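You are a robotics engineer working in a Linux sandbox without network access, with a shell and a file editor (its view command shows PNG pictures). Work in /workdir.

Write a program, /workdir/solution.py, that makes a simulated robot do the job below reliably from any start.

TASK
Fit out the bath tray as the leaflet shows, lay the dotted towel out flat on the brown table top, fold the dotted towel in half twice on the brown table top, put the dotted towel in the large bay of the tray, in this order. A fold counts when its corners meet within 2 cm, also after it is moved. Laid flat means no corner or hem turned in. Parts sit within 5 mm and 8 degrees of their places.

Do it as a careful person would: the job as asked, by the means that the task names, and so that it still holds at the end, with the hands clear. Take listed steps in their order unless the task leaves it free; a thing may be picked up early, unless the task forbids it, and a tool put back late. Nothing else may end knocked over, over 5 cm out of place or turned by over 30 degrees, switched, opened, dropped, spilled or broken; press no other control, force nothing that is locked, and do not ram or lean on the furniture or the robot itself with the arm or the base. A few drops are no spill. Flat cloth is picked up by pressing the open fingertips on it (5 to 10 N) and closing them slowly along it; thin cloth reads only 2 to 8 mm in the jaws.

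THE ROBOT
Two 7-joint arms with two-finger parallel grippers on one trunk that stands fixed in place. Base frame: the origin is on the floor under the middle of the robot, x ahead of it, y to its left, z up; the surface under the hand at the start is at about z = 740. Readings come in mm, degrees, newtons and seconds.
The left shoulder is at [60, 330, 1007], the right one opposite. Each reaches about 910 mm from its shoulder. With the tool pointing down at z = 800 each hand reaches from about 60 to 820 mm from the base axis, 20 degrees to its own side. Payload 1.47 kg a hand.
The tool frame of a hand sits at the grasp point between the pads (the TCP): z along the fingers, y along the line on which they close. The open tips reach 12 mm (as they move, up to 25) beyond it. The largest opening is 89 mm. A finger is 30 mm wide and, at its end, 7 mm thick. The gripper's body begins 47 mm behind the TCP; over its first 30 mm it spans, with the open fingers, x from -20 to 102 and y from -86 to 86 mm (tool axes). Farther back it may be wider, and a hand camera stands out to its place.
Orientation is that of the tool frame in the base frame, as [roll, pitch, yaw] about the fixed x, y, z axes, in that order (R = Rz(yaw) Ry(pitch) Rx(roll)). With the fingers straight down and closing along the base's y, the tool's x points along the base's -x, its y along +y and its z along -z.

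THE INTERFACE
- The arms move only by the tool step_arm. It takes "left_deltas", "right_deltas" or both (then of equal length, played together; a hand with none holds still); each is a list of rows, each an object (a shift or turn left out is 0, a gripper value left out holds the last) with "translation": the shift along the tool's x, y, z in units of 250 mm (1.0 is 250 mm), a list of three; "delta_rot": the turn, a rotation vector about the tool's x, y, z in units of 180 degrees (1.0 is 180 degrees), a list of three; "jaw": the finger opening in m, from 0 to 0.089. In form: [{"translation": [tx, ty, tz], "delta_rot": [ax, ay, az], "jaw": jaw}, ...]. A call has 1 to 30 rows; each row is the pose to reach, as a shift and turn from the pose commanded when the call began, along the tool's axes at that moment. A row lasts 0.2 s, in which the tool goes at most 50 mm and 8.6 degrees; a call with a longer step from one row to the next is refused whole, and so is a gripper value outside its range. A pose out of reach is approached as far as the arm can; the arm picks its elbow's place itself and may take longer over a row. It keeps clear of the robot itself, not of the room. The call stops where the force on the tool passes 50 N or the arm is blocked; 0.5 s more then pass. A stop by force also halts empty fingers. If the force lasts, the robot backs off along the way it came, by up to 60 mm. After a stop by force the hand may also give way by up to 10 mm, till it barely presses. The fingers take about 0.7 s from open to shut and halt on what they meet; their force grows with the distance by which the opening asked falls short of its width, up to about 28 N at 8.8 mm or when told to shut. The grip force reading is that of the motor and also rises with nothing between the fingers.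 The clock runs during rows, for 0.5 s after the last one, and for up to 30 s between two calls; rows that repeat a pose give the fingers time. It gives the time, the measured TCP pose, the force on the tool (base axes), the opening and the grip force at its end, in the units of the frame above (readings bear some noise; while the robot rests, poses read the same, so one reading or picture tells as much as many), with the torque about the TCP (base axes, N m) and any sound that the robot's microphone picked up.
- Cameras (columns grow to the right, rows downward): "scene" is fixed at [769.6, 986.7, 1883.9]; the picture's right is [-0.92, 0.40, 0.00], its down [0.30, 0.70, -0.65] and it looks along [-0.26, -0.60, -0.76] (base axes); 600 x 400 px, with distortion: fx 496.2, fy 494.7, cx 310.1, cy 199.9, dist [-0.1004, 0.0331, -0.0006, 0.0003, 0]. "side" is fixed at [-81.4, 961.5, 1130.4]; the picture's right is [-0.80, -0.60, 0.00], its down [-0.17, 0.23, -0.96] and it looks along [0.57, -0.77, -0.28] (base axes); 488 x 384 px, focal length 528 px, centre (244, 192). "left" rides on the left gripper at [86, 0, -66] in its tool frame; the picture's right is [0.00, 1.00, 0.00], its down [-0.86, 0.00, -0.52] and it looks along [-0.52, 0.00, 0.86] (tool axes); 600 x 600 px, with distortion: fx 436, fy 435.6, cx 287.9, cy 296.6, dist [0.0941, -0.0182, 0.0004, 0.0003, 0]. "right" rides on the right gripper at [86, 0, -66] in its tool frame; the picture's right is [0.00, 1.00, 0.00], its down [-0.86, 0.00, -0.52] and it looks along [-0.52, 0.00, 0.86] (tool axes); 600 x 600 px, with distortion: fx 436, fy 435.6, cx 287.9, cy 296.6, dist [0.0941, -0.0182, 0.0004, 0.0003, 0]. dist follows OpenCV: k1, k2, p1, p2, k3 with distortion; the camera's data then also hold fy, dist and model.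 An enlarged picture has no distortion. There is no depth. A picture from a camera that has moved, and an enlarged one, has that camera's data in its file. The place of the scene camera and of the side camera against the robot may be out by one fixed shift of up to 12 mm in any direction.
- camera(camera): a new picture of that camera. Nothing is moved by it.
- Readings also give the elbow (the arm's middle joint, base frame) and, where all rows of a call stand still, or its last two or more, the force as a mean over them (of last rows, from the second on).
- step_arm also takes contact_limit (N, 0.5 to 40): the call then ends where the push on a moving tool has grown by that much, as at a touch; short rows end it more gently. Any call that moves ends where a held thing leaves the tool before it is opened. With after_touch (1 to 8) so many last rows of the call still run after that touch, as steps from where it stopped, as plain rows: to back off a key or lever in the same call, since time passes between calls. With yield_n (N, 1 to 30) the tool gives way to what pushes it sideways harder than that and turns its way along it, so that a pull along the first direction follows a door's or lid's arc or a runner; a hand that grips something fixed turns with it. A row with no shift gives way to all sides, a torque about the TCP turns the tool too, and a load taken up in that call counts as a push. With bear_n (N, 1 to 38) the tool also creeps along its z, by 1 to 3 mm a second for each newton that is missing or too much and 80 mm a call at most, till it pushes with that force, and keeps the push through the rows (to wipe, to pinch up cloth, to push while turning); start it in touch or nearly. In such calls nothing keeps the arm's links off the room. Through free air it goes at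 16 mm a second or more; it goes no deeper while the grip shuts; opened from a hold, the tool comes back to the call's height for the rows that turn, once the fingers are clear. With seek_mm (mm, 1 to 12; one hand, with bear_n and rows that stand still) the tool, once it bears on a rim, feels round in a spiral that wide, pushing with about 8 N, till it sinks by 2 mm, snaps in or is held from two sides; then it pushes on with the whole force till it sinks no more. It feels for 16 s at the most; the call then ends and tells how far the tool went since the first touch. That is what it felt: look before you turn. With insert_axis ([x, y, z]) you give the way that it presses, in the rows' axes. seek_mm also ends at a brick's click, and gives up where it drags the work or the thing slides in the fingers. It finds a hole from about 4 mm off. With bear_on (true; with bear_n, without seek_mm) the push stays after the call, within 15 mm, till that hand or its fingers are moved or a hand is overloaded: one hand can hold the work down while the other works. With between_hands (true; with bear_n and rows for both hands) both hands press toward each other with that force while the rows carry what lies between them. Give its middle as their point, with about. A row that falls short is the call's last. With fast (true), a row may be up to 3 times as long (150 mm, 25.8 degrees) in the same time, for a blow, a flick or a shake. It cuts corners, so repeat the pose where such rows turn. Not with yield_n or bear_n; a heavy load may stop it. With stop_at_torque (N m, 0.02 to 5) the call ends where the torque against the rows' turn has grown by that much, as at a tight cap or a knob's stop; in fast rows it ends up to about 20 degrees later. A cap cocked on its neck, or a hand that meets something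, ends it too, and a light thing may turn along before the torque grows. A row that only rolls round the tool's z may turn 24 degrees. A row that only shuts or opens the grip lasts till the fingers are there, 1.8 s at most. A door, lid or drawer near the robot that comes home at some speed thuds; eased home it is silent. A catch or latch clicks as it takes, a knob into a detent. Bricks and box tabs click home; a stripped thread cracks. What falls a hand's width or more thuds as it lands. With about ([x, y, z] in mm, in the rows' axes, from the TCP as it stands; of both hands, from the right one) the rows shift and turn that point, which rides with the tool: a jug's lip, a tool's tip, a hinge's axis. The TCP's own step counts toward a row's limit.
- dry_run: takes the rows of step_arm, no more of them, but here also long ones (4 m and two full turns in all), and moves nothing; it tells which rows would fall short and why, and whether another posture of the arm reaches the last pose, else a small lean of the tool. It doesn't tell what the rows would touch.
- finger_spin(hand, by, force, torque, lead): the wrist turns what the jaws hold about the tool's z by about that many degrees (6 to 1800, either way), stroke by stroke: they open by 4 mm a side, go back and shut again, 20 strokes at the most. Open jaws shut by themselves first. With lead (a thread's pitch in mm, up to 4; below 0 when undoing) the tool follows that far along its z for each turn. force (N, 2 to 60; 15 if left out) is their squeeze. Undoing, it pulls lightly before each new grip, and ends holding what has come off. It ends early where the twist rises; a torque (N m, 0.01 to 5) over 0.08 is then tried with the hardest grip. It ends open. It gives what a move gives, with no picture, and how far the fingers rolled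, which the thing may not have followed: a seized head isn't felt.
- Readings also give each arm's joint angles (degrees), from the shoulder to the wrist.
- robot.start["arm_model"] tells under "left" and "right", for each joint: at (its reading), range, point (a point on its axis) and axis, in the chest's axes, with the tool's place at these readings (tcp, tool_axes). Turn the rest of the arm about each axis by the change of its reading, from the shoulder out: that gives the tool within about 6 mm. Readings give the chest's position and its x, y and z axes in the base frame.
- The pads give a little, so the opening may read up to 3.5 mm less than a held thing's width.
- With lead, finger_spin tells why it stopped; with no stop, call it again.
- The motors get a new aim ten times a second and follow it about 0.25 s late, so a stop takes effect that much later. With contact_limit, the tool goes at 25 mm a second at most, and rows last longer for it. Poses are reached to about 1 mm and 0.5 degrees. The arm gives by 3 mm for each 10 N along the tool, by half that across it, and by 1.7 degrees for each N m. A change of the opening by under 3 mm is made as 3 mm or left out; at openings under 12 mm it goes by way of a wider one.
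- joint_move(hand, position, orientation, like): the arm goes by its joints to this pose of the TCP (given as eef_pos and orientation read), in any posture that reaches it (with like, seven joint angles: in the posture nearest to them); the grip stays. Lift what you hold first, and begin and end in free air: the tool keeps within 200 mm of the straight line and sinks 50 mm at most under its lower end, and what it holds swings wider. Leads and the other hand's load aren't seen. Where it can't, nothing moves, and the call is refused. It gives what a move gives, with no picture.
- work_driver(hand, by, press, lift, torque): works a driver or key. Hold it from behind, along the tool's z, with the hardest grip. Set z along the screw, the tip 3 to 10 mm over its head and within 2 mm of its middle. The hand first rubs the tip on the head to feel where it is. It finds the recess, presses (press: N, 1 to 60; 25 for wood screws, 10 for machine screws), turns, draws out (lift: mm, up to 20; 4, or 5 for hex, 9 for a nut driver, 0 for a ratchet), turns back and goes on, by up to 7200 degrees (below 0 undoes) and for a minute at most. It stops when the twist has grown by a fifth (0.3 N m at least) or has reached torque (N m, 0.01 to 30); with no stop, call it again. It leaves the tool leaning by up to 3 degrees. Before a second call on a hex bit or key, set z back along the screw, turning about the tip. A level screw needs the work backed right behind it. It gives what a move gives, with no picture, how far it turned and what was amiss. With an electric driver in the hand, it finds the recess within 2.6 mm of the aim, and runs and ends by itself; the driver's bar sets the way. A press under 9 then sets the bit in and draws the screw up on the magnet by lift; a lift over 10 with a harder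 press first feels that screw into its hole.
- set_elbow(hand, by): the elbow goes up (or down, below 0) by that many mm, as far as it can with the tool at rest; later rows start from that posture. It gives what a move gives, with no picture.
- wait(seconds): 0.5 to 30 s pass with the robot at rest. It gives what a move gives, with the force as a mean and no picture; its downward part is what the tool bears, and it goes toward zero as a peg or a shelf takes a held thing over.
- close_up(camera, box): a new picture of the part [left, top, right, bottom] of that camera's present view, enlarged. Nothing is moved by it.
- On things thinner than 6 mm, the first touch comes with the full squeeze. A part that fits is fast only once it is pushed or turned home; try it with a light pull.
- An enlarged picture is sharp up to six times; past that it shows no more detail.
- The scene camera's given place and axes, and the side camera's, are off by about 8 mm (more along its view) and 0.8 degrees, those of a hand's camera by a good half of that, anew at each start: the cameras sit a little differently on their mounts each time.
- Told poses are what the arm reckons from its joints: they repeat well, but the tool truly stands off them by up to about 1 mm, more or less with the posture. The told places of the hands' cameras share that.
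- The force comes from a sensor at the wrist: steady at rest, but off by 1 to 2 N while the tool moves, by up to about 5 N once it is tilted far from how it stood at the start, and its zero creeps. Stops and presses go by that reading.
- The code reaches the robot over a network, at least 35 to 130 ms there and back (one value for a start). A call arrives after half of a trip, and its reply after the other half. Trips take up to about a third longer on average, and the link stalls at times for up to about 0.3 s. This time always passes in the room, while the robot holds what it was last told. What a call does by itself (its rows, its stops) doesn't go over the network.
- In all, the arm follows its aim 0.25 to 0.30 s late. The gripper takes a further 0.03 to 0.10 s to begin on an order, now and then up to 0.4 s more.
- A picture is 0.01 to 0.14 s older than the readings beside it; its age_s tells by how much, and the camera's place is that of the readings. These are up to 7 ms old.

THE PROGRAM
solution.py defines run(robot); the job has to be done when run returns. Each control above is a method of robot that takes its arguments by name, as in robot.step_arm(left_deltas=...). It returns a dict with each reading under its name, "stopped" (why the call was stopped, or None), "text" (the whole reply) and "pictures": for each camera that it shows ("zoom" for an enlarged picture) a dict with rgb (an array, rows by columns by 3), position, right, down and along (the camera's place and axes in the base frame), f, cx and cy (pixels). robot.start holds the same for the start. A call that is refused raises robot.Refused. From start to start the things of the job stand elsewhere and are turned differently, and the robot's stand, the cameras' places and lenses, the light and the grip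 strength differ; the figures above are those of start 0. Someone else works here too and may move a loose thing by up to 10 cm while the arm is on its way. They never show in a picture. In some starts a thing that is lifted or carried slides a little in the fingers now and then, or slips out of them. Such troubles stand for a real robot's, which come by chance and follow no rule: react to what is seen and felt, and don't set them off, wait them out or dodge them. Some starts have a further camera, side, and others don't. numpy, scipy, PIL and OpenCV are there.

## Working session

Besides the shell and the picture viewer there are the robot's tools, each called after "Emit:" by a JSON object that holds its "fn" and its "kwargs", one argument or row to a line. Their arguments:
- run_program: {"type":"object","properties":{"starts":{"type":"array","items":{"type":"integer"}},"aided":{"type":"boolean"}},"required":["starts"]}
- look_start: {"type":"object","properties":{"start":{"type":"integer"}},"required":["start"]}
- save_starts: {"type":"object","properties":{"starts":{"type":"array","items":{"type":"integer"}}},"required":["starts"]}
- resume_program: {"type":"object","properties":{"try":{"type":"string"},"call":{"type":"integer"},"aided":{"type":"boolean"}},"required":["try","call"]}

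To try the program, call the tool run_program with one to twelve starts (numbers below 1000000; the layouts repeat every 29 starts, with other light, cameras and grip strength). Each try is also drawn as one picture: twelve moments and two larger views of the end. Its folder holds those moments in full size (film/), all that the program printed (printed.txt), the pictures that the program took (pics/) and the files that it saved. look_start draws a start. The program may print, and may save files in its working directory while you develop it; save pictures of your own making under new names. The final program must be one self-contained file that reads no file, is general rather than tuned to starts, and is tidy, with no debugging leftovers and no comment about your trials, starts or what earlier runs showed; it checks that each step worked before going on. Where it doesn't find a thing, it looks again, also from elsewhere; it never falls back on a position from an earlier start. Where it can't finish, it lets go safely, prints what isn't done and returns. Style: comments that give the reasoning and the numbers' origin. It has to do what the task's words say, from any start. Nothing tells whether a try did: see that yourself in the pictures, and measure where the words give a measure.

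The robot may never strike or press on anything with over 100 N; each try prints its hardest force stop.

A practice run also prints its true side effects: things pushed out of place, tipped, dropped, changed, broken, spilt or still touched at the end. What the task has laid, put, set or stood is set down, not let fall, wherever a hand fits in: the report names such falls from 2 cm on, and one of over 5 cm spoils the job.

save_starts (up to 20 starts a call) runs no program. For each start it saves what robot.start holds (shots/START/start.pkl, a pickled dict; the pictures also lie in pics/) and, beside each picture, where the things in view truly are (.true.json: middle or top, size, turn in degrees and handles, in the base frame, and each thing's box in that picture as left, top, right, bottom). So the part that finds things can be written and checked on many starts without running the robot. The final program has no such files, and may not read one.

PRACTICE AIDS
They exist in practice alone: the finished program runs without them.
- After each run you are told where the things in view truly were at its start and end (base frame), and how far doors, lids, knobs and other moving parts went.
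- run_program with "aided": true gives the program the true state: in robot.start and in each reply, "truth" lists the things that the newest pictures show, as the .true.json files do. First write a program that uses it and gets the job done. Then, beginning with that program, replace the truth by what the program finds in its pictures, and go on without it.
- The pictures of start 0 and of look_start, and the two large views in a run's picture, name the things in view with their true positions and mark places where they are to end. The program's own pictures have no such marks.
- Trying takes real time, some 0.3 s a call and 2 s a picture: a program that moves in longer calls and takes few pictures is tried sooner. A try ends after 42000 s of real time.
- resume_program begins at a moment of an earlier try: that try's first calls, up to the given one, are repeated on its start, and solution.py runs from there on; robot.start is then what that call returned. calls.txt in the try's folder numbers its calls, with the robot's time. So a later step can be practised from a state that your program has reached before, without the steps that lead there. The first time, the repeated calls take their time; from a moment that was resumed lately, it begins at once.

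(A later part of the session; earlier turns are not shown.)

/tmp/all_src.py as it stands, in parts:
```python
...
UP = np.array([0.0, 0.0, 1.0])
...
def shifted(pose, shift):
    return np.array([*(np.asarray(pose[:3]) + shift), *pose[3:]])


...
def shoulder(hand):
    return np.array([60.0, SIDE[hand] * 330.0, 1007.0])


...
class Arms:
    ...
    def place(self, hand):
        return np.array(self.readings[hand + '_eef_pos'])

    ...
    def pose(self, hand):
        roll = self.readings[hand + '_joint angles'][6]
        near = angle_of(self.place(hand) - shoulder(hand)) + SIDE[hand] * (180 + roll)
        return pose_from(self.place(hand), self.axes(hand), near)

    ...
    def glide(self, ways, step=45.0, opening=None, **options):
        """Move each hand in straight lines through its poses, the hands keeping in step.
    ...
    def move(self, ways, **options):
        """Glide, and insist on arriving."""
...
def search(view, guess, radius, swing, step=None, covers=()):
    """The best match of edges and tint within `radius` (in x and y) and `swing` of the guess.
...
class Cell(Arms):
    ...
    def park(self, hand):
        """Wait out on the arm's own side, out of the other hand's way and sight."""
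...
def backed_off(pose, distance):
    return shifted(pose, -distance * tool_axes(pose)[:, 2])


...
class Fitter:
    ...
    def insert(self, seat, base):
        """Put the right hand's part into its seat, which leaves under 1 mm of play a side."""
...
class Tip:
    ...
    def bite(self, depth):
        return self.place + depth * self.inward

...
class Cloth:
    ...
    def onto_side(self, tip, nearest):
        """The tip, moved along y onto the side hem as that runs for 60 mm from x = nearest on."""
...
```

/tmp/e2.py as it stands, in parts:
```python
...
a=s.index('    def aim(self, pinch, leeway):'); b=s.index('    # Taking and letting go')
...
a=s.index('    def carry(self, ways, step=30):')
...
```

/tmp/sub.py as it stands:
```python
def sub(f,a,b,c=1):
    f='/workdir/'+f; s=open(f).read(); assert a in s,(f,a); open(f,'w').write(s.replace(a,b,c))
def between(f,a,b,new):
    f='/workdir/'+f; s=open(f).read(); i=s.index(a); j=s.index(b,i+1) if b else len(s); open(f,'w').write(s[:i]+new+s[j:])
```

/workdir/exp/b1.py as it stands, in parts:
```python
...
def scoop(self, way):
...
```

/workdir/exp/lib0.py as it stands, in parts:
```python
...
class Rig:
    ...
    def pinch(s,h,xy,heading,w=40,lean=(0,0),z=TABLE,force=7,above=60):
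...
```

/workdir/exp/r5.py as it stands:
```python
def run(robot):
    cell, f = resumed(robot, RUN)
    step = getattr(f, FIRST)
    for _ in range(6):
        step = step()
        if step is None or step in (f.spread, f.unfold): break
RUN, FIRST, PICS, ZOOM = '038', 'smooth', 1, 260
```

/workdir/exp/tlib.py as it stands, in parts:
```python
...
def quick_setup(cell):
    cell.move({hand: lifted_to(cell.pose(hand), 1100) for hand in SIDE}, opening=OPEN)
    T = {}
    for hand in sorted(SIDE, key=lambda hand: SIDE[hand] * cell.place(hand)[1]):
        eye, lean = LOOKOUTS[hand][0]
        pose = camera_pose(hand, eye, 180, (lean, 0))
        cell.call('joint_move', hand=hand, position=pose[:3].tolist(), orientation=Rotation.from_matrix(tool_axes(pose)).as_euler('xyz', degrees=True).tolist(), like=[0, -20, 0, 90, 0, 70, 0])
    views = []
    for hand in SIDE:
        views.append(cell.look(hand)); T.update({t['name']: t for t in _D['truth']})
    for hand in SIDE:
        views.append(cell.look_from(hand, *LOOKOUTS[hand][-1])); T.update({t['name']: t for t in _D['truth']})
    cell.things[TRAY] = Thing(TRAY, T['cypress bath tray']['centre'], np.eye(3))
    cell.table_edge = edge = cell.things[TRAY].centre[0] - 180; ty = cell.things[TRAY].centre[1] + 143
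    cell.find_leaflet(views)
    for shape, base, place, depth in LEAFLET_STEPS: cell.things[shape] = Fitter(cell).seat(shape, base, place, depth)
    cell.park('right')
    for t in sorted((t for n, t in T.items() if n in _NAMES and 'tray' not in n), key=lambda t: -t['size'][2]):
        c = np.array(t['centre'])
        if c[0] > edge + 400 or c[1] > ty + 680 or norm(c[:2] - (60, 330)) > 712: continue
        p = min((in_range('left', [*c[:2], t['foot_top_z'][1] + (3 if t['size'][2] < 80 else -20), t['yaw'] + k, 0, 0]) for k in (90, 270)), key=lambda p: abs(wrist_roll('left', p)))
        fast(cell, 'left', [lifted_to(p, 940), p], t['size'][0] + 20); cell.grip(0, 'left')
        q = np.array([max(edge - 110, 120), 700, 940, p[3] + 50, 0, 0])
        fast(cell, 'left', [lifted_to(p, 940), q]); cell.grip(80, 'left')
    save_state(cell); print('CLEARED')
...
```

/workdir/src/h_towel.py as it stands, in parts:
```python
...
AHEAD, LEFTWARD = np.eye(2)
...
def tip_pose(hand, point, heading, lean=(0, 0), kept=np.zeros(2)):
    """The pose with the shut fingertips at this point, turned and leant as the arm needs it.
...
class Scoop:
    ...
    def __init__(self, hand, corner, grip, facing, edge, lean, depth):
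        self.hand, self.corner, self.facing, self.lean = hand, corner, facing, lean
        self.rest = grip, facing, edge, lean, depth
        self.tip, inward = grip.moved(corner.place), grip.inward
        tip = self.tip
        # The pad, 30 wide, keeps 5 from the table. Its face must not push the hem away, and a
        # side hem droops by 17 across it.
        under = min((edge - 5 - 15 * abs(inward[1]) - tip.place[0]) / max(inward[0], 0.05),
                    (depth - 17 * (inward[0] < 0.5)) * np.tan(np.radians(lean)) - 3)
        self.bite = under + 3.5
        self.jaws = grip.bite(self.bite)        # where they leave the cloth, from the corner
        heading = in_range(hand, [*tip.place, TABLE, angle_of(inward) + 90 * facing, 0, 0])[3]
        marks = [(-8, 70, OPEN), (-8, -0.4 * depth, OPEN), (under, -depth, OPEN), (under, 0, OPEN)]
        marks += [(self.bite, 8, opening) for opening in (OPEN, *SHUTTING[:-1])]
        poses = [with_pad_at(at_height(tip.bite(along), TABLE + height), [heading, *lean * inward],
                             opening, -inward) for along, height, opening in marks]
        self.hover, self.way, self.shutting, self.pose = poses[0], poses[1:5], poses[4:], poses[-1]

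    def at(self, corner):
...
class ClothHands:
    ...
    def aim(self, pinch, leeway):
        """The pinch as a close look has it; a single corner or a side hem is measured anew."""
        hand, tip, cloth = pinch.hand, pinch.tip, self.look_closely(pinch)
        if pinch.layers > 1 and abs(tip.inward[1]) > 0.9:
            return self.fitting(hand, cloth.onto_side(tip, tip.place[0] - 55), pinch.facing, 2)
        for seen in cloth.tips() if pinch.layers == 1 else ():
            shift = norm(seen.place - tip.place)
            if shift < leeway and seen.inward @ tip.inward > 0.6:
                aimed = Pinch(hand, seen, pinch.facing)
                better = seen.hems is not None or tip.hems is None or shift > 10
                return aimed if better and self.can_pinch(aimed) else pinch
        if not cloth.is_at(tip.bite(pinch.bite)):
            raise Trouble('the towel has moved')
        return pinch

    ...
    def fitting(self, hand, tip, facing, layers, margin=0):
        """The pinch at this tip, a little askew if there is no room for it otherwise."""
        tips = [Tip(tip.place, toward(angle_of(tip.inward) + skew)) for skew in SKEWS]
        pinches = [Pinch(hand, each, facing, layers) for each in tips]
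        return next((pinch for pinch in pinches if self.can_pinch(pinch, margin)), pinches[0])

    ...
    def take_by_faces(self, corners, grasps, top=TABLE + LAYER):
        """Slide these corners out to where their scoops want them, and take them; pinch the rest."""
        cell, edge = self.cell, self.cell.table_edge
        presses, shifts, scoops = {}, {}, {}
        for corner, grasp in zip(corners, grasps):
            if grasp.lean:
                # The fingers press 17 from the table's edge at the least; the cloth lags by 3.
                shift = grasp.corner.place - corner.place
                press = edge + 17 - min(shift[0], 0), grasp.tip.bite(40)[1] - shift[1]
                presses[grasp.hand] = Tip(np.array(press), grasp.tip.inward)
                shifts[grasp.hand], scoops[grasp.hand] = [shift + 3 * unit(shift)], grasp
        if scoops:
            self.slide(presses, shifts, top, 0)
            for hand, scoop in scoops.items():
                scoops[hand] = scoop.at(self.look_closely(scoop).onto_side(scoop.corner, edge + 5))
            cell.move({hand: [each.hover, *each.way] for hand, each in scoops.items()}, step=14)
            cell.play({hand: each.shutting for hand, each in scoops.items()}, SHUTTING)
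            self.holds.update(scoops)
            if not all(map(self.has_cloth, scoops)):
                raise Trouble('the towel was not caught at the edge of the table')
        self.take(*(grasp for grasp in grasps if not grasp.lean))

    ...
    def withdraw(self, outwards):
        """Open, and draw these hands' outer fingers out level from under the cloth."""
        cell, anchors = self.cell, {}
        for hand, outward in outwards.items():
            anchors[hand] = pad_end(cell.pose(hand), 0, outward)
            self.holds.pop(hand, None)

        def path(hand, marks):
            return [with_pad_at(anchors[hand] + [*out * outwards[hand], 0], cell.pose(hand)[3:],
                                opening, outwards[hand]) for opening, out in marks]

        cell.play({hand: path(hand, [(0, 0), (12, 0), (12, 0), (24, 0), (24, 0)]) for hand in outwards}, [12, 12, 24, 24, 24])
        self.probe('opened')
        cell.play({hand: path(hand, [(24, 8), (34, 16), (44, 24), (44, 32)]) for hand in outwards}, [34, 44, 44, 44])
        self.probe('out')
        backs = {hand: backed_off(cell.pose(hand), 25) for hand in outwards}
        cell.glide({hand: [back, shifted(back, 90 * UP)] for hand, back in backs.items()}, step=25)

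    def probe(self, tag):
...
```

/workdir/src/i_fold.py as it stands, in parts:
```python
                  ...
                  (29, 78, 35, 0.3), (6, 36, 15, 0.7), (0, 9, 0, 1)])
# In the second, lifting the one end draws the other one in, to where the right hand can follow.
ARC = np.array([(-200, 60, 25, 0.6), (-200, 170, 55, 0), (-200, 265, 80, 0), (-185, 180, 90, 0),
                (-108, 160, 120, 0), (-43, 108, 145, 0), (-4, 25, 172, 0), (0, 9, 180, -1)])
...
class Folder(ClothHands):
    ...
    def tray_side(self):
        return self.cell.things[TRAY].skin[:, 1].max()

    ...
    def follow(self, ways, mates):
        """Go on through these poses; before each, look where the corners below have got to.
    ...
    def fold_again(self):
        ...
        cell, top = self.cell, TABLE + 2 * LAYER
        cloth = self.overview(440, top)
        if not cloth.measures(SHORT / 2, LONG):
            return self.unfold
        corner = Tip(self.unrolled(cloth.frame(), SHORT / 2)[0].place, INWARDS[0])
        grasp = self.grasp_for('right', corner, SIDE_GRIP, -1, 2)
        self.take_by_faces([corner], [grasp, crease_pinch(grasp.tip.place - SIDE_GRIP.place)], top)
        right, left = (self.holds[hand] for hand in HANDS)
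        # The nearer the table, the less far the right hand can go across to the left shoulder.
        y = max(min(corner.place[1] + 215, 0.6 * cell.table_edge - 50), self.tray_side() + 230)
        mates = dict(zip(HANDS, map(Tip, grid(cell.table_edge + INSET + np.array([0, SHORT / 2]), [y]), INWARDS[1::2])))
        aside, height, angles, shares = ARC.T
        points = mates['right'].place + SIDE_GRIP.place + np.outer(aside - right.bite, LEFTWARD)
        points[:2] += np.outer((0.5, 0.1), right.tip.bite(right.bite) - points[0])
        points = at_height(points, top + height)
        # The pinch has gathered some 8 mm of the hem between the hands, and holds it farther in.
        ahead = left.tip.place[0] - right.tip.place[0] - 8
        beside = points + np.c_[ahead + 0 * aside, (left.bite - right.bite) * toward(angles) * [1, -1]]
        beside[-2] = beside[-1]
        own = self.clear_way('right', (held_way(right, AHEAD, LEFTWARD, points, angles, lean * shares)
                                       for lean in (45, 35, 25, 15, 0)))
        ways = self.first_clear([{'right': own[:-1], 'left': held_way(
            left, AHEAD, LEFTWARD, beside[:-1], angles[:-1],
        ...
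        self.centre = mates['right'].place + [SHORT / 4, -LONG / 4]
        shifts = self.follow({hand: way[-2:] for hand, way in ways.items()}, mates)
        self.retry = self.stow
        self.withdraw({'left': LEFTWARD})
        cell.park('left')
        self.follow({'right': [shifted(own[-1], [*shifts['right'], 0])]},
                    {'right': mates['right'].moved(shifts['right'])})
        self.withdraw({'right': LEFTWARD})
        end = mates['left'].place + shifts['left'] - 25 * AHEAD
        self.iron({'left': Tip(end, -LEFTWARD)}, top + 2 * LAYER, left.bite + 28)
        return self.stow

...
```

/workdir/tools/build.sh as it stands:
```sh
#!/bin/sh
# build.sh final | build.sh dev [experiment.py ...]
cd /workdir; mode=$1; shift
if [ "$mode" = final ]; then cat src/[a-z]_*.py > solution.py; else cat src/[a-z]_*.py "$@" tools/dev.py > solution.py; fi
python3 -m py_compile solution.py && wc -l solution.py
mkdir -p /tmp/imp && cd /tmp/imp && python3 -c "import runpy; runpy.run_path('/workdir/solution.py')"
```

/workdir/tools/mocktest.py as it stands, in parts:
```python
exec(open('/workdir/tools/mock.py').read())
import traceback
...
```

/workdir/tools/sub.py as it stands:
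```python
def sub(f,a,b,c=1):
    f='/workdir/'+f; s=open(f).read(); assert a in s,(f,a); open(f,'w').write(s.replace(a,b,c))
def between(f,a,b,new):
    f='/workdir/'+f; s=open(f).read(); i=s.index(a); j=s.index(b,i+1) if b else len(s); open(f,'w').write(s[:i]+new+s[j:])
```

View /tmp/v/a.png

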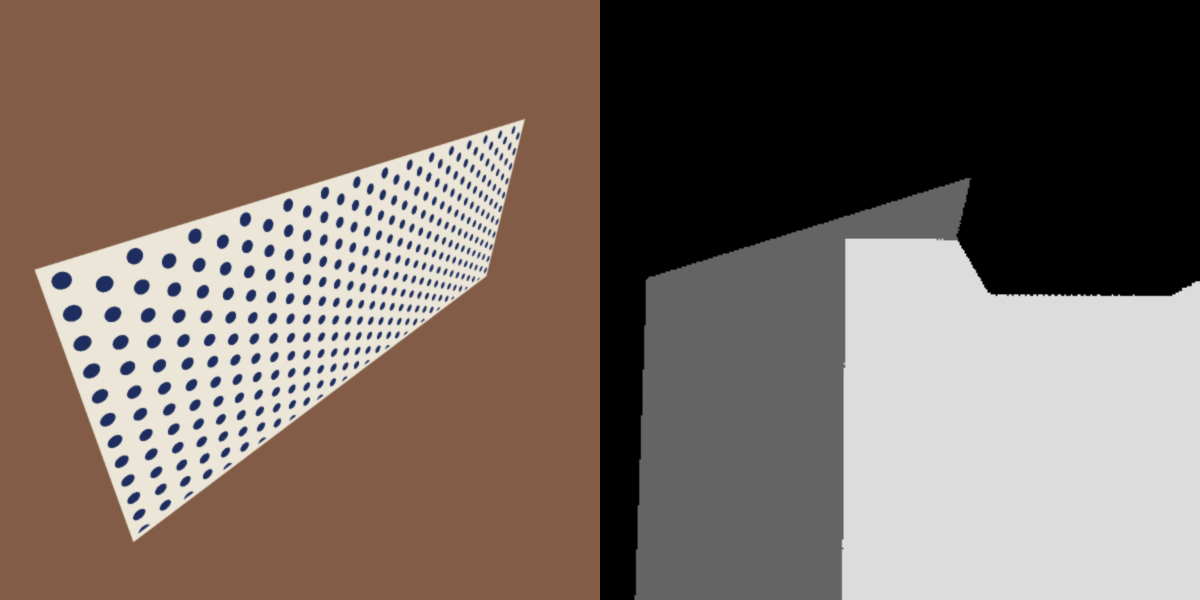

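```bash
cd /workdir && cat > /tmp/e6.py <<'EOF'
import sys; sys.path.insert(0,'/workdir/tools')
from sub import *
sub('src/h_towel.py', """        self.hover, self.way, self.shutting, self.pose = poses[0], poses[1:5], poses[4:], poses[-1]
""", """        self.way, self.shutting, self.pose = poses[:5], poses[4:], poses[-1]
        self.hover = shifted(poses[0], [55 * sideways, 0, 0])   # or a finger would hide the hem
""")
sub('src/h_towel.py', """        tip = self.tip
        # The pad""", """        tip, sideways = self.tip, inward[0] < 0.5
        # The pad""")
sub('src/h_towel.py', "(depth - 17 * (inward[0] < 0.5))", "(depth - 17 * sideways)")
sub('src/h_towel.py', "cell.move({hand: [each.hover, *each.way] for hand, each in scoops.items()}, step=14)", "cell.move({hand: scoop.way for hand, scoop in scoops.items()}, step=14)")
EOF
python3 /tmp/e6.py; sh tools/build.sh dev && python3 tools/mocktest.py 0 1 2 4 9 10 16 3 14
```

```text
2779 solution.py
## 0 (295.0, -107.0) [630.  33.] [ 15. 140.] cpu 0.6 [45, 45]w [44, 44] [45, 0]w [29] w [44] 
    fold2 call 49 right [328. 156. 808.   0.   0. -45.] spare -7 roll -119
    fold2 call 50 arms 103 [ 382.  474. 1170.  234.   -0.    2.] [328. 156. 898.   0.   0. -45.][45]
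    stow call 54 arms 96 [448.  89. 859. 180.   0.  -2.] [319. 122. 905.  -4.   0. -42.] sim 217 cpu 12
## 1 (345.0, -157.0) [683.   3.] [ 18. 160.] cpu 0.4 [45, 45]w [44, 44] [45, 0]w [29] w [39] 
   FAIL fold2 ['iron', 'iron', 'make_room', 'park', 'travel'] there is no clear way for the right hand
    fold2 call 48 right [376. 165. 790.   0.   4. -39.] spare -5 roll -123
    fold2 call 49 right [375. 173. 800.  -0.   4. -39.] spare -12 roll -122
   FAIL stow ['stow', 'overview', 'park', 'travel'] there is no clear way for the right hand
    stow call 53 right [374. 181. 900.  -0.   4. -39.] spare -30 roll -122
   FAIL inspect1 ['overview', 'park', 'travel'] there is no clear way for the right hand
    inspect1 call 55 right [374. 181. 900.  -0.   4. -39.] spare -30 roll -122
   FAIL inspect ['inspect', 'overview', 'park', 'travel'] there is no clear way for the right hand
    inspect call 57 right [374. 181. 900.  -0.   4. -39.] spare -30 roll -122
   FAIL unfold ['overview', 'park', 'travel'] there is no clear way for the right hand
    unfold call 59 right [374. 181. 900.  -0.   4. -39.] spare -30 roll -122 sim 122 cpu 8
## 2 (195.0, -107.0) [542.  73.] [ 27. 180.] cpu 0.6 [0, 45]w [44, 44] 
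    fold1 call 8 left [218. 452. 762. 225.  -0.   0.] spare 526 roll 7
    fold1 call 9 left [209. 452. 815. 225.  -0.   0.] spare 520 roll 6[0, 0]
   FAIL fold2 ['tbf', 'take_by_faces', 'take', 'aim', 'onto_side'] the towel has moved[0] sim 143 cpu 9
## 3 (345.0, -207.0) [668.  13.] [  3. 220.] cpu 0.4 [45, 45]w [44, 44] [45, 0]w [29] w [39] 
   FAIL fold2 ['iron', 'iron', 'make_room', 'park', 'travel'] there is no clear way for the right hand
    fold2 call 49 right [376. 165. 790.   0.   4. -39.] spare -5 roll -123
    fold2 call 50 right [375. 173. 800.  -0.   4. -39.] spare -12 roll -122
   FAIL stow ['stow', 'overview', 'park', 'travel'] there is no clear way for the right hand
    stow call 54 right [374. 181. 900.  -0.   4. -39.] spare -30 roll -122
   FAIL inspect1 ['overview', 'park', 'travel'] there is no clear way for the right hand
    inspect1 call 56 right [374. 181. 900.  -0.   4. -39.] spare -30 roll -122
   FAIL inspect ['inspect', 'overview', 'park', 'travel'] there is no clear way for the right hand
    inspect call 58 right [374. 181. 900.  -0.   4. -39.] spare -30 roll -122
   FAIL unfold ['overview', 'park', 'travel'] there is no clear way for the right hand
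    unfold call 60 right [374. 181. 900.  -0.   4. -39.] spare -30 roll -122 sim 124 cpu 8
## 4 (395.0, -257.0) [721. -57.] [  6. 200.] cpu 0.4 [45, 45]w [44, 44] [45, 0]w [29] w [36] 
   FAIL fold2 ['iron', 'iron', 'make_room', 'park', 'travel'] there is no clear way for the right hand
    fold2 call 49 right [424. 166. 790.   0.   7. -36.] spare -5 roll -126
    fold2 call 50 right [421. 181. 810.   0.   7. -36.] spare -18 roll -125
   FAIL stow ['stow', 'overview', 'park', 'travel'] there is no clear way for the right hand
    stow call 54 right [421. 181. 900.   0.   7. -36.] spare -28 roll -125
   FAIL inspect1 ['overview', 'park', 'travel'] there is no clear way for the right hand
    inspect1 call 56 right [421. 181. 900.   0.   7. -36.] spare -28 roll -125
   FAIL inspect ['inspect', 'overview', 'park', 'travel'] there is no clear way for the right hand
    inspect call 58 right [421. 181. 900.   0.   7. -36.] spare -28 roll -125
   FAIL unfold ['overview', 'park', 'travel'] there is no clear way for the right hand
    unfold call 60 right [421. 181. 900.   0.   7. -36.] spare -28 roll -125 sim 124 cpu 8
## 9 (395.0, -157.0) [718. -57.] [  3. 100.] cpu 0.4 [45, 45]w [44, 44] [45, 0]w [29] w [36] 
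   FAIL fold2 ['iron', 'iron', 'make_room', 'park', 'travel'] there is no clear way for the right hand
    fold2 call 48 right [424. 166. 790.   0.   7. -36.] spare -5 roll -126
    fold2 call 49 right [421. 181. 810.   0.   7. -36.] spare -18 roll -125
   FAIL stow ['stow', 'overview', 'park', 'travel'] there is no clear way for the right hand
    stow call 53 right [421. 181. 900.   0.   7. -36.] spare -28 roll -125
   FAIL inspect1 ['overview', 'park', 'travel'] there is no clear way for the right hand
    inspect1 call 55 right [421. 181. 900.   0.   7. -36.] spare -28 roll -125
   FAIL inspect ['inspect', 'overview', 'park', 'travel'] there is no clear way for the right hand
    inspect call 57 right [421. 181. 900.   0.   7. -36.] spare -28 roll -125
   FAIL unfold ['overview', 'park', 'travel'] there is no clear way for the right hand
    unfold call 59 right [421. 181. 900.   0.   7. -36.] spare -28 roll -125 sim 121 cpu 7
## 10 (245.0, -257.0) [571.  63.] [  6. 320.] cpu 0.4 [35, 45]w [44, 44] [45, 0]w [29] w [44] [35] sim 219 cpu 12
## 14 (295.0, -207.0) [642.  33.] [ 27. 240.] cpu 0.4 [45, 45]w [44, 44] [45, 0]w [29] w [44] 
    fold2 call 50 right [328. 156. 808.   0.   0. -45.] spare -7 roll -119
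    fold2 call 51 arms 109 [406. 492. 981. 231.  -0.   2.] [328. 156. 898.   0.   0. -45.][45]
    stow call 55 arms 96 [448.  89. 859. 180.  -0.  -2.] [320. 120. 904.  -5.   0. -42.] sim 218 cpu 12
## 16 (245.0, -157.0) [565.  63.] [  0. 220.] cpu 0.5 [35, 45]w [44, 44] [45, 0]w [29] w [44] [35] sim 217 cpu 12
```

```bash
cd /workdir && grep -E "PEEK|stray|side|TOP|> " runs/041_start240*/log.txt | cut -c1-260 | head -70
```

```text
[0 0s 1038r] > smooth
[2 672s 1041r] TOP view0 area 1.021 [[727,-100,747],[414,-101,755],[401,301,741],[720,310,750]] open 0.99 top 755.0  frame [[410,-105],[398,303],[729,-101],[723,314]] sides [319,324,408,415] blunt [1,3,1,2] tips [<C- 410,-107 a49 s1.00 f1.0>,<C- 722,314 a-134 
[2 672s 1041r] > fold [<pt 410,-105 a46 s1.00 f1.0>,<pt 398,303 a-44 s1.00 f1.0>]
[2 672s 1041r] > take_by_faces [<pt 410,-105 a46 s1.00 f1.0>,<pt 398,303 a-44 s1.00 f1.0>] [right:S[<pt 365,-76 a45 s1.00 f1.0>,-1] l45 b24,left:S[<pt 365,332 a-45 s1.00 f1.0>,-1] l45 b24]
[2 672s 1041r] > slide {right:<pt 457,-56 a45 s1.00 f1.0>,left:<pt 445,257 a-45 s1.00 f1.0>} {right:[[-46.7,31.0]],left:[[-35.4,31.5]]} 741.9 0
[13 700s 1098r]   side [365.3,-72.7] [0.0,3.3] [[681,-80,747],[365,-66,726],[371,333,730],[689,326,750]]
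[15 703s 1100r]   side [365.3,335.3] [0.0,3.2] [[681,-80,747],[365,-66,726],[371,333,730],[689,326,750]]
[17 710s 1117r] > take
[18 710s 1119r] PEEK held [[681,-80,747],[375,-66,760],[372,326,761],[689,326,750]] {right:[383,-56,743],left:[382,318,743]}
[23 720s 1167r]   stray [2.2,2.2] mate [417.5,-53.7] [[419,-51,741],[517,-49,887],[516,344,889],[429,358,741]]
[24 720s 1168r]   stray [8.2,7.6] mate [423.5,359.7] [[419,-51,741],[518,-49,887],[516,344,889],[429,358,741]]
[26 721s 1177r]   stray [-0.2,0.4] mate [417.3,-53.3] [[419,-51,741],[464,-45,843],[469,350,845],[429,358,741]]
[27 721s 1178r]   stray [0.4,-0.2] mate [423.9,359.5] [[419,-51,741],[464,-45,843],[469,350,845],[429,358,741]]
[29 724s 1190r]   stray [-0.5,3.4] mate [416.8,-49.9] [[419,-51,741],[436,-46,800],[440,351,800],[429,358,741]]
[30 724s 1192r]   stray [1.6,0.4] mate [425.5,359.9] [[419,-51,741],[436,-46,800],[440,351,800],[429,358,741]]
[32 725s 1200r] PEEK laid [[419,-51,741],[425,-45,767],[432,352,767],[430,358,741]] {right:[434,-34,749],left:[443,343,747]}
[34 725s 1201r] > withdraw {right:[-0.7,-0.7],left:[-0.7,0.7]}
[38 729s 1216r] PEEK let [[410,-55,741],[399,-50,745],[409,360,742],[419,364,741]] {}
[40 729s 1217r] > fold_again
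[44 737s 1224r] TOP view12 area 0.526 [[410,-55,741],[399,-50,745],[409,360,742],[419,364,741]] open 0.52 top 758.0  frame [[398,-52],[411,363],[558,-57],[568,358]] sides [160,158,416,415] blunt [2,3,1,1] tips [<C- 398,-51 a45 s1.00 f1.0>,<C+ 408,360 a-45 s1.0
[44 737s 1224r] > take_by_faces [<pt 398,-52 a45 s1.00 f1.0>] [right:S[<pt 365,-52 a45 s1.00 f1.0>,1] l45 b24,left:[<pt 503,-52 a90 s1.00 f1.0>,1] 54] 743.8
[44 737s 1224r] > slide {right:<pt 445,-5 a45 s1.00 f1.0>} {right:[[-35.7,0.0]]} 743.8 0
[53 760s 1251r]   side [365.3,-50.0] [0.0,2.1] [[375,-53,730],[362,-47,732],[413,358,742],[423,361,741]]
[55 768s 1271r] > take left:[<pt 503,-52 a90 s1.00 f1.0>,1] 54
[57 772s 1298r]   side [503.3,-69.8] [0.0,-17.7] [[376,-46,763],[363,-42,770],[413,358,742],[424,361,741]]
[57 772s 1298r] > close_on left:[<pt 503,-70 a90 s1.00 f1.0>,1] 54
[64 783s 1397r] PEEK held [[377,-45,763],[364,-41,771],[417,350,742],[428,353,741]] {right:[384,-32,745],left:[502,-14,763]}
[68 789s 1451r]   stray [-32.0,-11.0] mate [383.3,151.9] [[432,32,931],[416,24,932],[381,146,742],[391,151,741]]
[70 791s 1468r]   stray [-6.2,-0.2] mate [377.1,151.7] [[402,90,878],[388,79,881],[381,146,742],[391,151,741]]
[71 792s 1479r] > withdraw {left:[0.0,1.0]}
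[75 798s 1511r] PEEK let [[395,133,791],[382,121,796],[378,147,742],[390,154,741]] {right:[391,132,769]}
[80 804s 1553r]   stray [3.4,2.8] mate [380.5,154.5] [[395,133,791],[382,121,796],[378,147,742],[390,154,741]]
```

```bash
cd /workdir && cat > /tmp/e7.py <<'EOF'
import sys; sys.path.insert(0,'/workdir/tools')
from sub import *
sub('src/h_towel.py', """        backs = {hand: backed_off(cell.pose(hand), 25) for hand in outwards}
        cell.glide({hand: [back, shifted(back, 90 * UP)] for hand, back in backs.items()}, step=25)
""", """        cell.glide({hand: [tip_pose(hand, anchors[hand] + [*28 * outward, rise], cell.pose(hand)[3],
                                    share * cell.pose(hand)[4:])
                           for rise, share in ((30, 0.85), (110, 0.4))]
                    for hand, outward in outwards.items()}, step=25)
""")
sub('src/h_towel.py', """            return self.fitting(hand, cloth.onto_side(tip, tip.place[0] - 55), pinch.facing, 2)
""", """            nearest = max(tip.place[0] - 55, self.cell.table_edge + 25)
            return self.fitting(hand, cloth.onto_side(tip, nearest), pinch.facing, 2)
""")
sub('src/i_fold.py', """        # The nearer the table, the less far the right hand can go across to the left shoulder.
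        y = max(min(corner.place[1] + 215, 0.6 * cell.table_edge - 50), self.tray_side() + 230)
""", """        y = max(85, self.tray_side() + 230)     # the right hand has to follow that far left
""")
sub('src/i_fold.py', """        points[:2] += np.outer((0.5, 0.1), right.tip.bite(right.bite) - points[0])
""", """        points[:2, 1] += np.array([1, 0.5]) * (right.tip.bite(right.bite)[1] - 8 - points[0, 1])
""")
sub('src/i_fold.py', """# In the second, lifting the one end draws the other one in, to where the right hand can follow.
ARC = np.array([(-200, 60, 25, 0.6), (-200, 170, 55, 0),""", """# In the second, the strip is first turned square again; lifting its end then draws the other in.
ARC = np.array([(-200, 18, 10, 0.9), (-200, 140, 45, 0),""")
sub('src/i_fold.py', """        end = mates['left'].place + shifts['left'] - 25 * AHEAD
""", """        cell.park('right')
        end = mates['left'].place + shifts['left'] - 25 * AHEAD
""")
EOF
python3 /tmp/e7.py; sh tools/build.sh dev && python3 tools/mocktest.py 0 1 2 4 9 10 16 3 14 6 13
```

```text
2782 solution.py
## 0 (295.0, -107.0) [630.  33.] [ 15. 140.] cpu 0.6 [45, 45]w [44, 44] [45, 0]w [29] w [44] 
    fold2 call 44 arms 108 [443. 114. 891. 180.  -0. -12.] [329.  96. 793.   0.   0.   0.]
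    fold2 call 45 arms 108 [443. 114. 934. 180.  -0. -12.] [329.  96. 793.   0.   0.   0.][45] sim 213 cpu 11
## 1 (345.0, -157.0) [683.   3.] [ 18. 160.] cpu 0.4 [45, 45]w [44, 44] [45, 0]w [29] w [44] 
    fold2 call 44 arms 111 [493.  76. 891. 180.  -0. -12.] [379.  58. 793.   0.   0.   0.]
    fold2 call 45 arms 111 [493.  76. 934. 180.  -0. -12.] [379.  58. 793.   0.   0.   0.][45] sim 213 cpu 11
## 2 (195.0, -107.0) [542.  73.] [ 27. 180.] cpu 0.6 [0, 45]w [44, 44] 
    fold1 call 8 left [218. 452. 762. 225.  -0.   0.] spare 526 roll 7
    fold1 call 9 left [209. 452. 815. 225.  -0.   0.] spare 520 roll 6[0, 0]w [29] w [44] [0] sim 192 cpu 12
## 3 (345.0, -207.0) [668.  13.] [  3. 220.] cpu 0.4 [45, 45]w [44, 44] [45, 0]w [29] w [44] 
    fold2 call 45 arms 111 [493.  76. 891. 180.  -0. -12.] [379.  58. 793.   0.   0.   0.]
    fold2 call 46 arms 111 [493.  76. 934. 180.  -0. -12.] [379.  58. 793.   0.   0.   0.][45] sim 216 cpu 12
## 4 (395.0, -257.0) [721. -57.] [  6. 200.] cpu 0.4 [45, 45]w [44, 44] [45, 0]w [29] w [44] 
    fold2 call 45 arms 108 [543.  76. 891. 180.  -0. -12.] [429.  58. 793.   0.   0.   0.]
    fold2 call 46 arms 108 [543.  76. 934. 180.  -0. -12.] [429.  58. 793.   0.   0.   0.][45] sim 216 cpu 12
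## 9 (395.0, -157.0) [718. -57.] [  3. 100.] cpu 0.4 [45, 45]w [44, 44] [45, 0]w [29] w [44] 
    fold2 call 44 arms 108 [543.  76. 891. 180.  -0. -12.] [429.  58. 793.   0.   0.   0.]
    fold2 call 45 arms 108 [543.  76. 934. 180.  -0. -12.] [429.  58. 793.   0.   0.   0.][45] sim 211 cpu 11
## 10 (245.0, -257.0) [571.  63.] [  6. 320.] cpu 0.5 [35, 45]w [44, 44] [45, 0]w [29] w [44] [35] sim 217 cpu 12
## 14 (295.0, -207.0) [642.  33.] [ 27. 240.] cpu 0.4 [45, 45]w [44, 44] [45, 0]w [29] w [44] 
    fold2 call 45 arms 114 [443.  76. 891. 180.  -0. -12.] [329.  58. 793.   0.   0.   0.]
    fold2 call 46 arms 114 [443.  76. 934. 180.  -0. -12.] [329.  58. 793.   0.   0.   0.][45] sim 217 cpu 12
## 16 (245.0, -157.0) [565.  63.] [  0. 220.] cpu 0.5 [35, 45]w [44, 44] [45, 0]w [29] w [44] [35] sim 215 cpu 12
```

```bash
cd /workdir && cat > /tmp/e8.py <<'EOF'
import sys; sys.path.insert(0,'/workdir/tools')
from sub import *
between('src/h_towel.py', """        cell.glide({hand: [tip_pose(hand, anchors[hand] + [*28 * outward""", """
    def probe""", """        cell.glide({hand: [tip_pose(hand, anchors[hand] + [*30 * outward, rise], cell.pose(hand)[3],
                                    cell.pose(hand)[4:]) for rise in (30, 110)]
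                    for hand, outward in outwards.items()}, step=25)
""")
EOF
python3 /tmp/e8.py; sed -n '/def withdraw/,/def probe/p' src/h_towel.py; echo "RUN, FIRST, PICS, ZOOM = '038', 'smooth', 1, 260" >/dev/null; sh tools/build.sh dev && python3 tools/mocktest.py 0 1 4 9 14; sh tools/build.sh dev exp/r.py exp/g1.py exp/r5.py
```

```text
    def withdraw(self, outwards):
        """Open, and draw these hands' outer fingers out level from under the cloth."""
        cell, anchors = self.cell, {}
        for hand, outward in outwards.items():
            anchors[hand] = pad_end(cell.pose(hand), 0, outward)
            self.holds.pop(hand, None)

        def path(hand, marks):
            return [with_pad_at(anchors[hand] + [*out * outwards[hand], 0], cell.pose(hand)[3:],
                                opening, outwards[hand]) for opening, out in marks]

        cell.play({hand: path(hand, [(0, 0), (12, 0), (12, 0), (24, 0), (24, 0)]) for hand in outwards}, [12, 12, 24, 24, 24])
        self.probe('opened')
        cell.play({hand: path(hand, [(24, 8), (34, 16), (44, 24), (44, 32)]) for hand in outwards}, [34, 44, 44, 44])
        self.probe('out')
        cell.glide({hand: [tip_pose(hand, anchors[hand] + [*30 * outward, rise], cell.pose(hand)[3],
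                                    cell.pose(hand)[4:]) for rise in (30, 110)]
                    for hand, outward in outwards.items()}, step=25)

    def probe(self, tag):
2781 solution.py
## 0 (295.0, -107.0) [630.  33.] [ 15. 140.] cpu 0.6 [45, 45]w [44, 44] [45, 0]w [29] w [44] [45] sim 214 cpu 12
## 1 (345.0, -157.0) [683.   3.] [ 18. 160.] cpu 0.4 [45, 45]w [44, 44] [45, 0]w [29] w [44] [45] sim 215 cpu 11
## 4 (395.0, -257.0) [721. -57.] [  6. 200.] cpu 0.4 [45, 45]w [44, 44] [45, 0]w [29] w [44] [45] sim 218 cpu 12
## 9 (395.0, -157.0) [718. -57.] [  3. 100.] cpu 0.4 [45, 45]w [44, 44] [45, 0]w [29] w [44] [45] sim 213 cpu 11
## 14 (295.0, -207.0) [642.  33.] [ 27. 240.] cpu 0.4 [45, 45]w [44, 44] [45, 0]w [29] w [44] [45] sim 218 cpu 12
2901 solution.py
```

Emit:
{"fn": "resume_program", "kwargs": {
  "try": "038_start240",
  "call": 310,
  "aided": true
}}

```text
start 240: the program ran to its end; ended at 862 s after 133 calls; force stops 0; side effects: none; picture: runs/042_start240/film.png
truly, at the start (base frame, mm): bottle stand middle [499.0, 284.0, 765.0], turned 146.0 degrees; small shampoo bottle middle [674.0, 412.0, 785.0], turned 40.0 degrees; small conditioner bottle middle [461.0, 438.0, 785.0], turned 30.0 degrees; small body wash bottle middle [487.0, 169.0, 785.0], turned 22.0 degrees; blue soap dish middle [714.0, 187.0, 765.0], turned 42.0 degrees; yuzu soap middle [810.0, 355.0, 753.0], turned 67.0 degrees; dotted towel middle [611.0, 74.0, 760.0], its own corners [[627.0, 72.0, 741.0], [716.0, 4.0, 750.0], [524.0, 58.0, 756.0], [457.0, 75.0, 741.0]], 23% lying open; brown table top top [740.0, 0.0, 740.0], turned -90.0 degrees; large bay of the tray top [575.0, -330.0, 746.0], turned -90.0 degrees; cypress bath tray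 middle [575.0, -300.0, 761.0], turned -90.0 degrees
truly, at the end (base frame, mm): bottle stand middle [622.0, -195.0, 771.0], turned -90.0 degrees; small shampoo bottle middle [670.0, -194.0, 791.0], turned 23.0 degrees; small conditioner bottle middle [622.0, -194.0, 791.0], turned 15.0 degrees; small body wash bottle middle [574.0, -194.0, 791.0], turned -11.0 degrees; blue soap dish middle [495.0, -193.0, 771.0], turned -91.0 degrees; yuzu soap middle [494.0, -194.0, 801.0], turned 88.0 degrees; dotted towel middle [585.0, -333.0, 756.0], its own corners [[658.0, -250.0, 767.0], [657.0, -228.0, 779.0], [635.0, -228.0, 749.0], [639.0, -245.0, 747.0]], 23% lying open; brown table top top [740.0, 0.0, 740.0], turned -90.0 degrees; large bay of the tray top [573.0, -332.0, 746.0], turned -91.0 degrees; cypress bath tray middle [573.0, -302.0, 761.0], turned -91.0 degrees
```

```bash
cd /workdir && grep -E "PEEK|stray|side|TOP|> |stopped|Trying" runs/042_start240*/log.txt | cut -c1-250 | head -70; ls runs/042_start240/
```

```text
[0 0s 1r] > smooth
[2 672s 3r] TOP view0 area 1.023 [[727,-100,747],[414,-101,755],[401,301,741],[720,310,750]] open 0.99 top 755.0  frame [[409,-105],[398,303],[729,-101],[722,315]] sides [320,324,408,416] blunt [1,2,2,2] tips [<C- 722,314 a-134 s1.00 f1.0>,<C+ 399,30
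[2 672s 3r] > fold [<pt 409,-105 a46 s1.00 f1.0>,<pt 398,303 a-44 s1.00 f1.0>]
[2 672s 3r] > take_by_faces [<pt 409,-105 a46 s1.00 f1.0>,<pt 398,303 a-44 s1.00 f1.0>] [right:S[<pt 365,-56 a0 s1.00 f1.0>,-1] l45 b29,left:S[<pt 365,332 a-45 s1.00 f1.0>,-1] l45 b24]
[2 672s 3r] > slide {right:<pt 456,-85 a0 s1.00 f1.0>,left:<pt 445,275 a-45 s1.00 f1.0>} {right:[[-46.4,30.8]],left:[[-35.2,31.3]]} 741.9 0
[5 680s 13r]   . stopped: stopped in row 6 (right hand): the force on the tool changed by as much as was asked; the 
[8 685s 34r]   . stopped: stopped in row 6 (left hand): the force on the tool changed by as much as was asked; the c
[12 691s 53r]   side [365.3,-77.3] [0.0,-1.2] [[685,-78,747],[364,-68,742],[371,333,728],[687,329,750]]
[14 692s 55r]   side [365.3,334.3] [0.0,2.1] [[685,-78,747],[364,-68,742],[371,333,728],[687,329,750]]
[16 700s 85r] > take
[17 700s 86r] PEEK held [[681,-80,748],[371,-66,772],[369,325,762],[687,329,750]] {right:[394,-57,744],left:[382,318,743]}
[22 710s 160r]   stray [29.8,-13.4] mate [445.1,-69.3] [[449,-70,741],[523,-45,896],[516,342,890],[423,337,741]]
[23 710s 162r]   stray [3.4,-9.8] mate [418.7,342.3] [[449,-70,741],[523,-45,896],[516,342,889],[423,337,741]]
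[25 713s 180r]   stray [-0.2,-0.2] mate [444.9,-69.5] [[449,-70,741],[495,-58,853],[465,331,846],[423,337,741]]
[26 713s 181r]   stray [1.0,-0.2] mate [419.7,342.1] [[449,-70,741],[495,-58,853],[465,331,846],[423,337,741]]
[28 714s 196r]   stray [-0.8,1.6] mate [444.1,-67.9] [[449,-70,741],[462,-59,811],[434,333,801],[423,337,741]]
[29 714s 198r]   stray [30.4,3.1] mate [450.1,345.2] [[449,-70,741],[462,-58,811],[434,333,801],[423,337,741]]
[31 716s 211r] PEEK laid [[449,-69,741],[448,-56,779],[455,337,771],[429,338,741]] {right:[472,-48,750],left:[467,328,751]}
[33 716s 213r] > withdraw {right:[-1.0,-0.0],left:[-0.7,0.7]}
[35 718s 225r] PEEK opened [[449,-69,741],[455,-49,789],[452,334,774],[429,339,741]] {}
[39 720s 235r] PEEK out [[449,-69,741],[437,-60,772],[416,342,741],[428,341,741]] {}
[43 721s 242r] PEEK let [[450,-70,741],[427,-64,749],[416,342,741],[428,341,741]] {}
[45 721s 243r] > fold_again
[49 729s 251r] TOP view14 area 0.527 [[450,-70,741],[427,-64,749],[416,342,741],[428,341,741]] open 0.52 top 757.0  frame [[426,-69],[418,342],[591,-65],[573,350]] sides [165,156,411,415] blunt [3,0,1,2] tips [<C- 426,-67 a46 s1.00 f1.0>,<C+ 416,341 
[49 729s 251r] > take_by_faces [<pt 426,-69 a45 s1.00 f1.0>] [right:S[<pt 373,-69 a90 s1.00 f1.0>,-1] l45 b24,left:[<pt 495,-69 a90 s1.00 f1.0>,1] 54] 743.8
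[49 729s 251r] > slide {right:<pt 481,-29 a90 s1.00 f1.0>} {right:[[-72.1,0.0]]} 743.8 0
[52 736s 262r]   . stopped: stopped in row 6 (right hand): the force on the tool changed by as much as was asked; the 
[56 747s 298r]   side [357.3,-59.2] [0.0,9.5] [[378,-65,728],[356,-55,721],[426,346,741],[437,343,741]]
[58 756s 335r] > take left:[<pt 495,-69 a90 s1.00 f1.0>,1] 54
[61 760s 370r]   side [495.3,-86.7] [0.0,-18.0] [[375,-55,768],[351,-51,765],[426,346,741],[437,343,741]]
[61 760s 370r] > close_on left:[<pt 495,-87 a90 s1.00 f1.0>,1] 54
[63 763s 396r]   . stopped: stopped in row 7 (left hand): the force on the tool changed by as much as was asked; the c
[66 768s 438r] PEEK held [[375,-55,768],[351,-51,765],[429,335,741],[441,332,741]] {right:[374,-34,743],left:[494,-29,760]}
[70 774s 489r]   stray [-20.6,-26.0] mate [394.7,59.0] [[433,-51,933],[409,-50,927],[395,56,741],[407,56,741]]
[71 774s 491r]   stray [0.0,0.0] mate [575.3,85.0] [[433,-51,933],[409,-50,927],[395,56,741],[407,56,741]]
[73 775s 506r]   stray [0.4,-0.8] mate [395.1,58.2] [[415,-9,882],[391,-8,875],[395,56,741],[407,56,741]]
[74 775s 508r]   stray [-32.0,-20.6] mate [543.3,64.4] [[415,-9,882],[391,-8,875],[395,56,741],[407,56,741]]
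[75 778s 532r] > withdraw {left:[0.0,1.0]}
[77 780s 550r] PEEK opened [[409,30,798],[385,31,792],[394,56,741],[407,56,741]] {right:[408,31,768]}
[81 781s 565r] PEEK out [[410,30,798],[385,31,792],[394,56,741],[407,56,741]] {right:[408,31,768]}
[85 783s 582r] PEEK let [[410,30,799],[385,31,793],[394,56,741],[407,56,741]] {right:[408,31,770]}
[89 787s 610r]   stray [-5.6,-3.8] mate [389.5,54.4] [[410,30,799],[385,31,793],[394,56,741],[407,56,741]]
[91 789s 625r] PEEK laid [[408,51,780],[384,46,774],[393,55,741],[407,55,741]] {right:[406,30,753]}
[93 789s 627r] > withdraw {right:[0.0,1.0]}
[95 791s 638r] PEEK opened [[408,45,789],[385,42,774],[393,55,741],[407,55,741]] {}
[99 792s 648r] PEEK out [[407,57,778],[387,63,763],[393,56,741],[407,55,741]] {}
[103 794s 654r] PEEK let [[407,57,778],[387,63,763],[393,56,741],[407,55,741]] {}
[106 799s 658r] > iron {left:<pt 518,64 a-90 s1.00 f1.0>} 747.6 72.0
[110 811s 689r] > stow
[112 812s 692r] TOP view30 area 0.267 [[408,72,764],[394,81,741],[396,59,741],[409,58,741]] open 0.27 top 768.0  frame [[399,-131],[390,81],[565,-124],[553,81]] sides [166,163,212,205] blunt [2,4,1,11] tips [<C- 538,90 a-122 s0.67 f0.9>,<pt 566,-124 
[115 821s 699r]   confirm view31 <tray [573.7,-301.1,761.0] y-0.5 t0.0 s1.43> shift [-1.1,-1.2,-0.0] true[573.0,-302.0,761.0] y-1.0 t0
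[115 821s 699r]   recheck True <tray [574.9,-299.9,761.0] y0.0 t0.0 s-1.00> true[573.0,-302.0,761.0] y-1.0 t0
[115 821s 699r] > take_by_faces [<pt 390,81 a-42 s1.00 f1.0>] [right:S[<pt 360,11 a2 s1.00 f1.0>,-1] l45 b33] 747.6
[115 821s 699r] > slide {right:<pt 445,12 a2 s1.00 f1.0>} {right:[[-35.8,0.0]]} 747.6 0
[118 827s 712r]   . stopped: stopped in row 7 (right hand): the force on the tool changed by as much as was asked; the 
[122 837s 738r]   side [357.3,81.9] [0.0,1.4] [[369,75,744],[364,77,713],[369,56,720],[384,55,726]]
[124 846s 784r] > take
[125 846s 785r] PEEK held [[385,69,782],[350,55,752],[375,50,757],[376,51,756]] {right:[394,14,744]}
[129 856s 875r] > let_go right [-0.0,1.0] 761.0 0
[131 860s 893r] > inspect
[133 862s 896r] TOP view34 area 0.232 [[658,-250,767],[657,-228,779],[635,-228,749],[639,-245,747]] open 0.23 top 782.0  frame [[486,-443],[413,-274],[695,-378],[661,-224]] sides [218,253,184,158] blunt [17,97,0,2] tips [<pt 502,-436 a58 s0.20 f1.0>,
calls.txt
film
film.png
log.txt
pics
printed.txt
solution.py
state.pkl
views
z_103let_side.png
z_125held_side.png
z_17held_side.png
z_31laid_side.png
z_35opened_side.png
z_39out_side.png
z_43let_side.png
z_66held_side.png
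z_77opened_side.png
z_81out_side.png
z_85let_side.png
z_91laid_side.png
z_95opened_side.png
z_99out_side.png
```

```bash
cd /workdir && cat > tools/zz.py <<'EOF'
import sys,glob,cv2,numpy as np,re
# zz.py cols w run [regex]
cols,w,run=int(sys.argv[1]),int(sys.argv[2]),sys.argv[3]; rx=sys.argv[4] if len(sys.argv)>4 else ''
fs=sorted(glob.glob(f'/workdir/runs/{run}*/z_*.png'),key=lambda f:int(re.search(r'z_(\d+)',f).group(1)))
ims=[]
for f in fs:
    if not re.search(rx,f.split('/')[-1]): continue
    im=cv2.imread(f); s=w/max(im.shape[:2]); im=cv2.resize(im,None,fx=s,fy=s,interpolation=cv2.INTER_AREA); c=np.zeros((w,w,3),np.uint8); c[:im.shape[0],:im.shape[1]]=im[:w,:w]
    cv2.putText(c,f.split('/')[-1][2:-4],(4,16),0,.55,(0,255,255),2); ims.append(c)
while len(ims)%cols: ims.append(ims[0]*0)
cv2.imwrite('/tmp/v/a.png',np.vstack([np.hstack(ims[i:i+cols]) for i in range(0,len(ims),cols)]))
EOF
python3 tools/zz.py 3 600 042 '_(17|31|35|39|43|66)'
```

```text
(no output)
```

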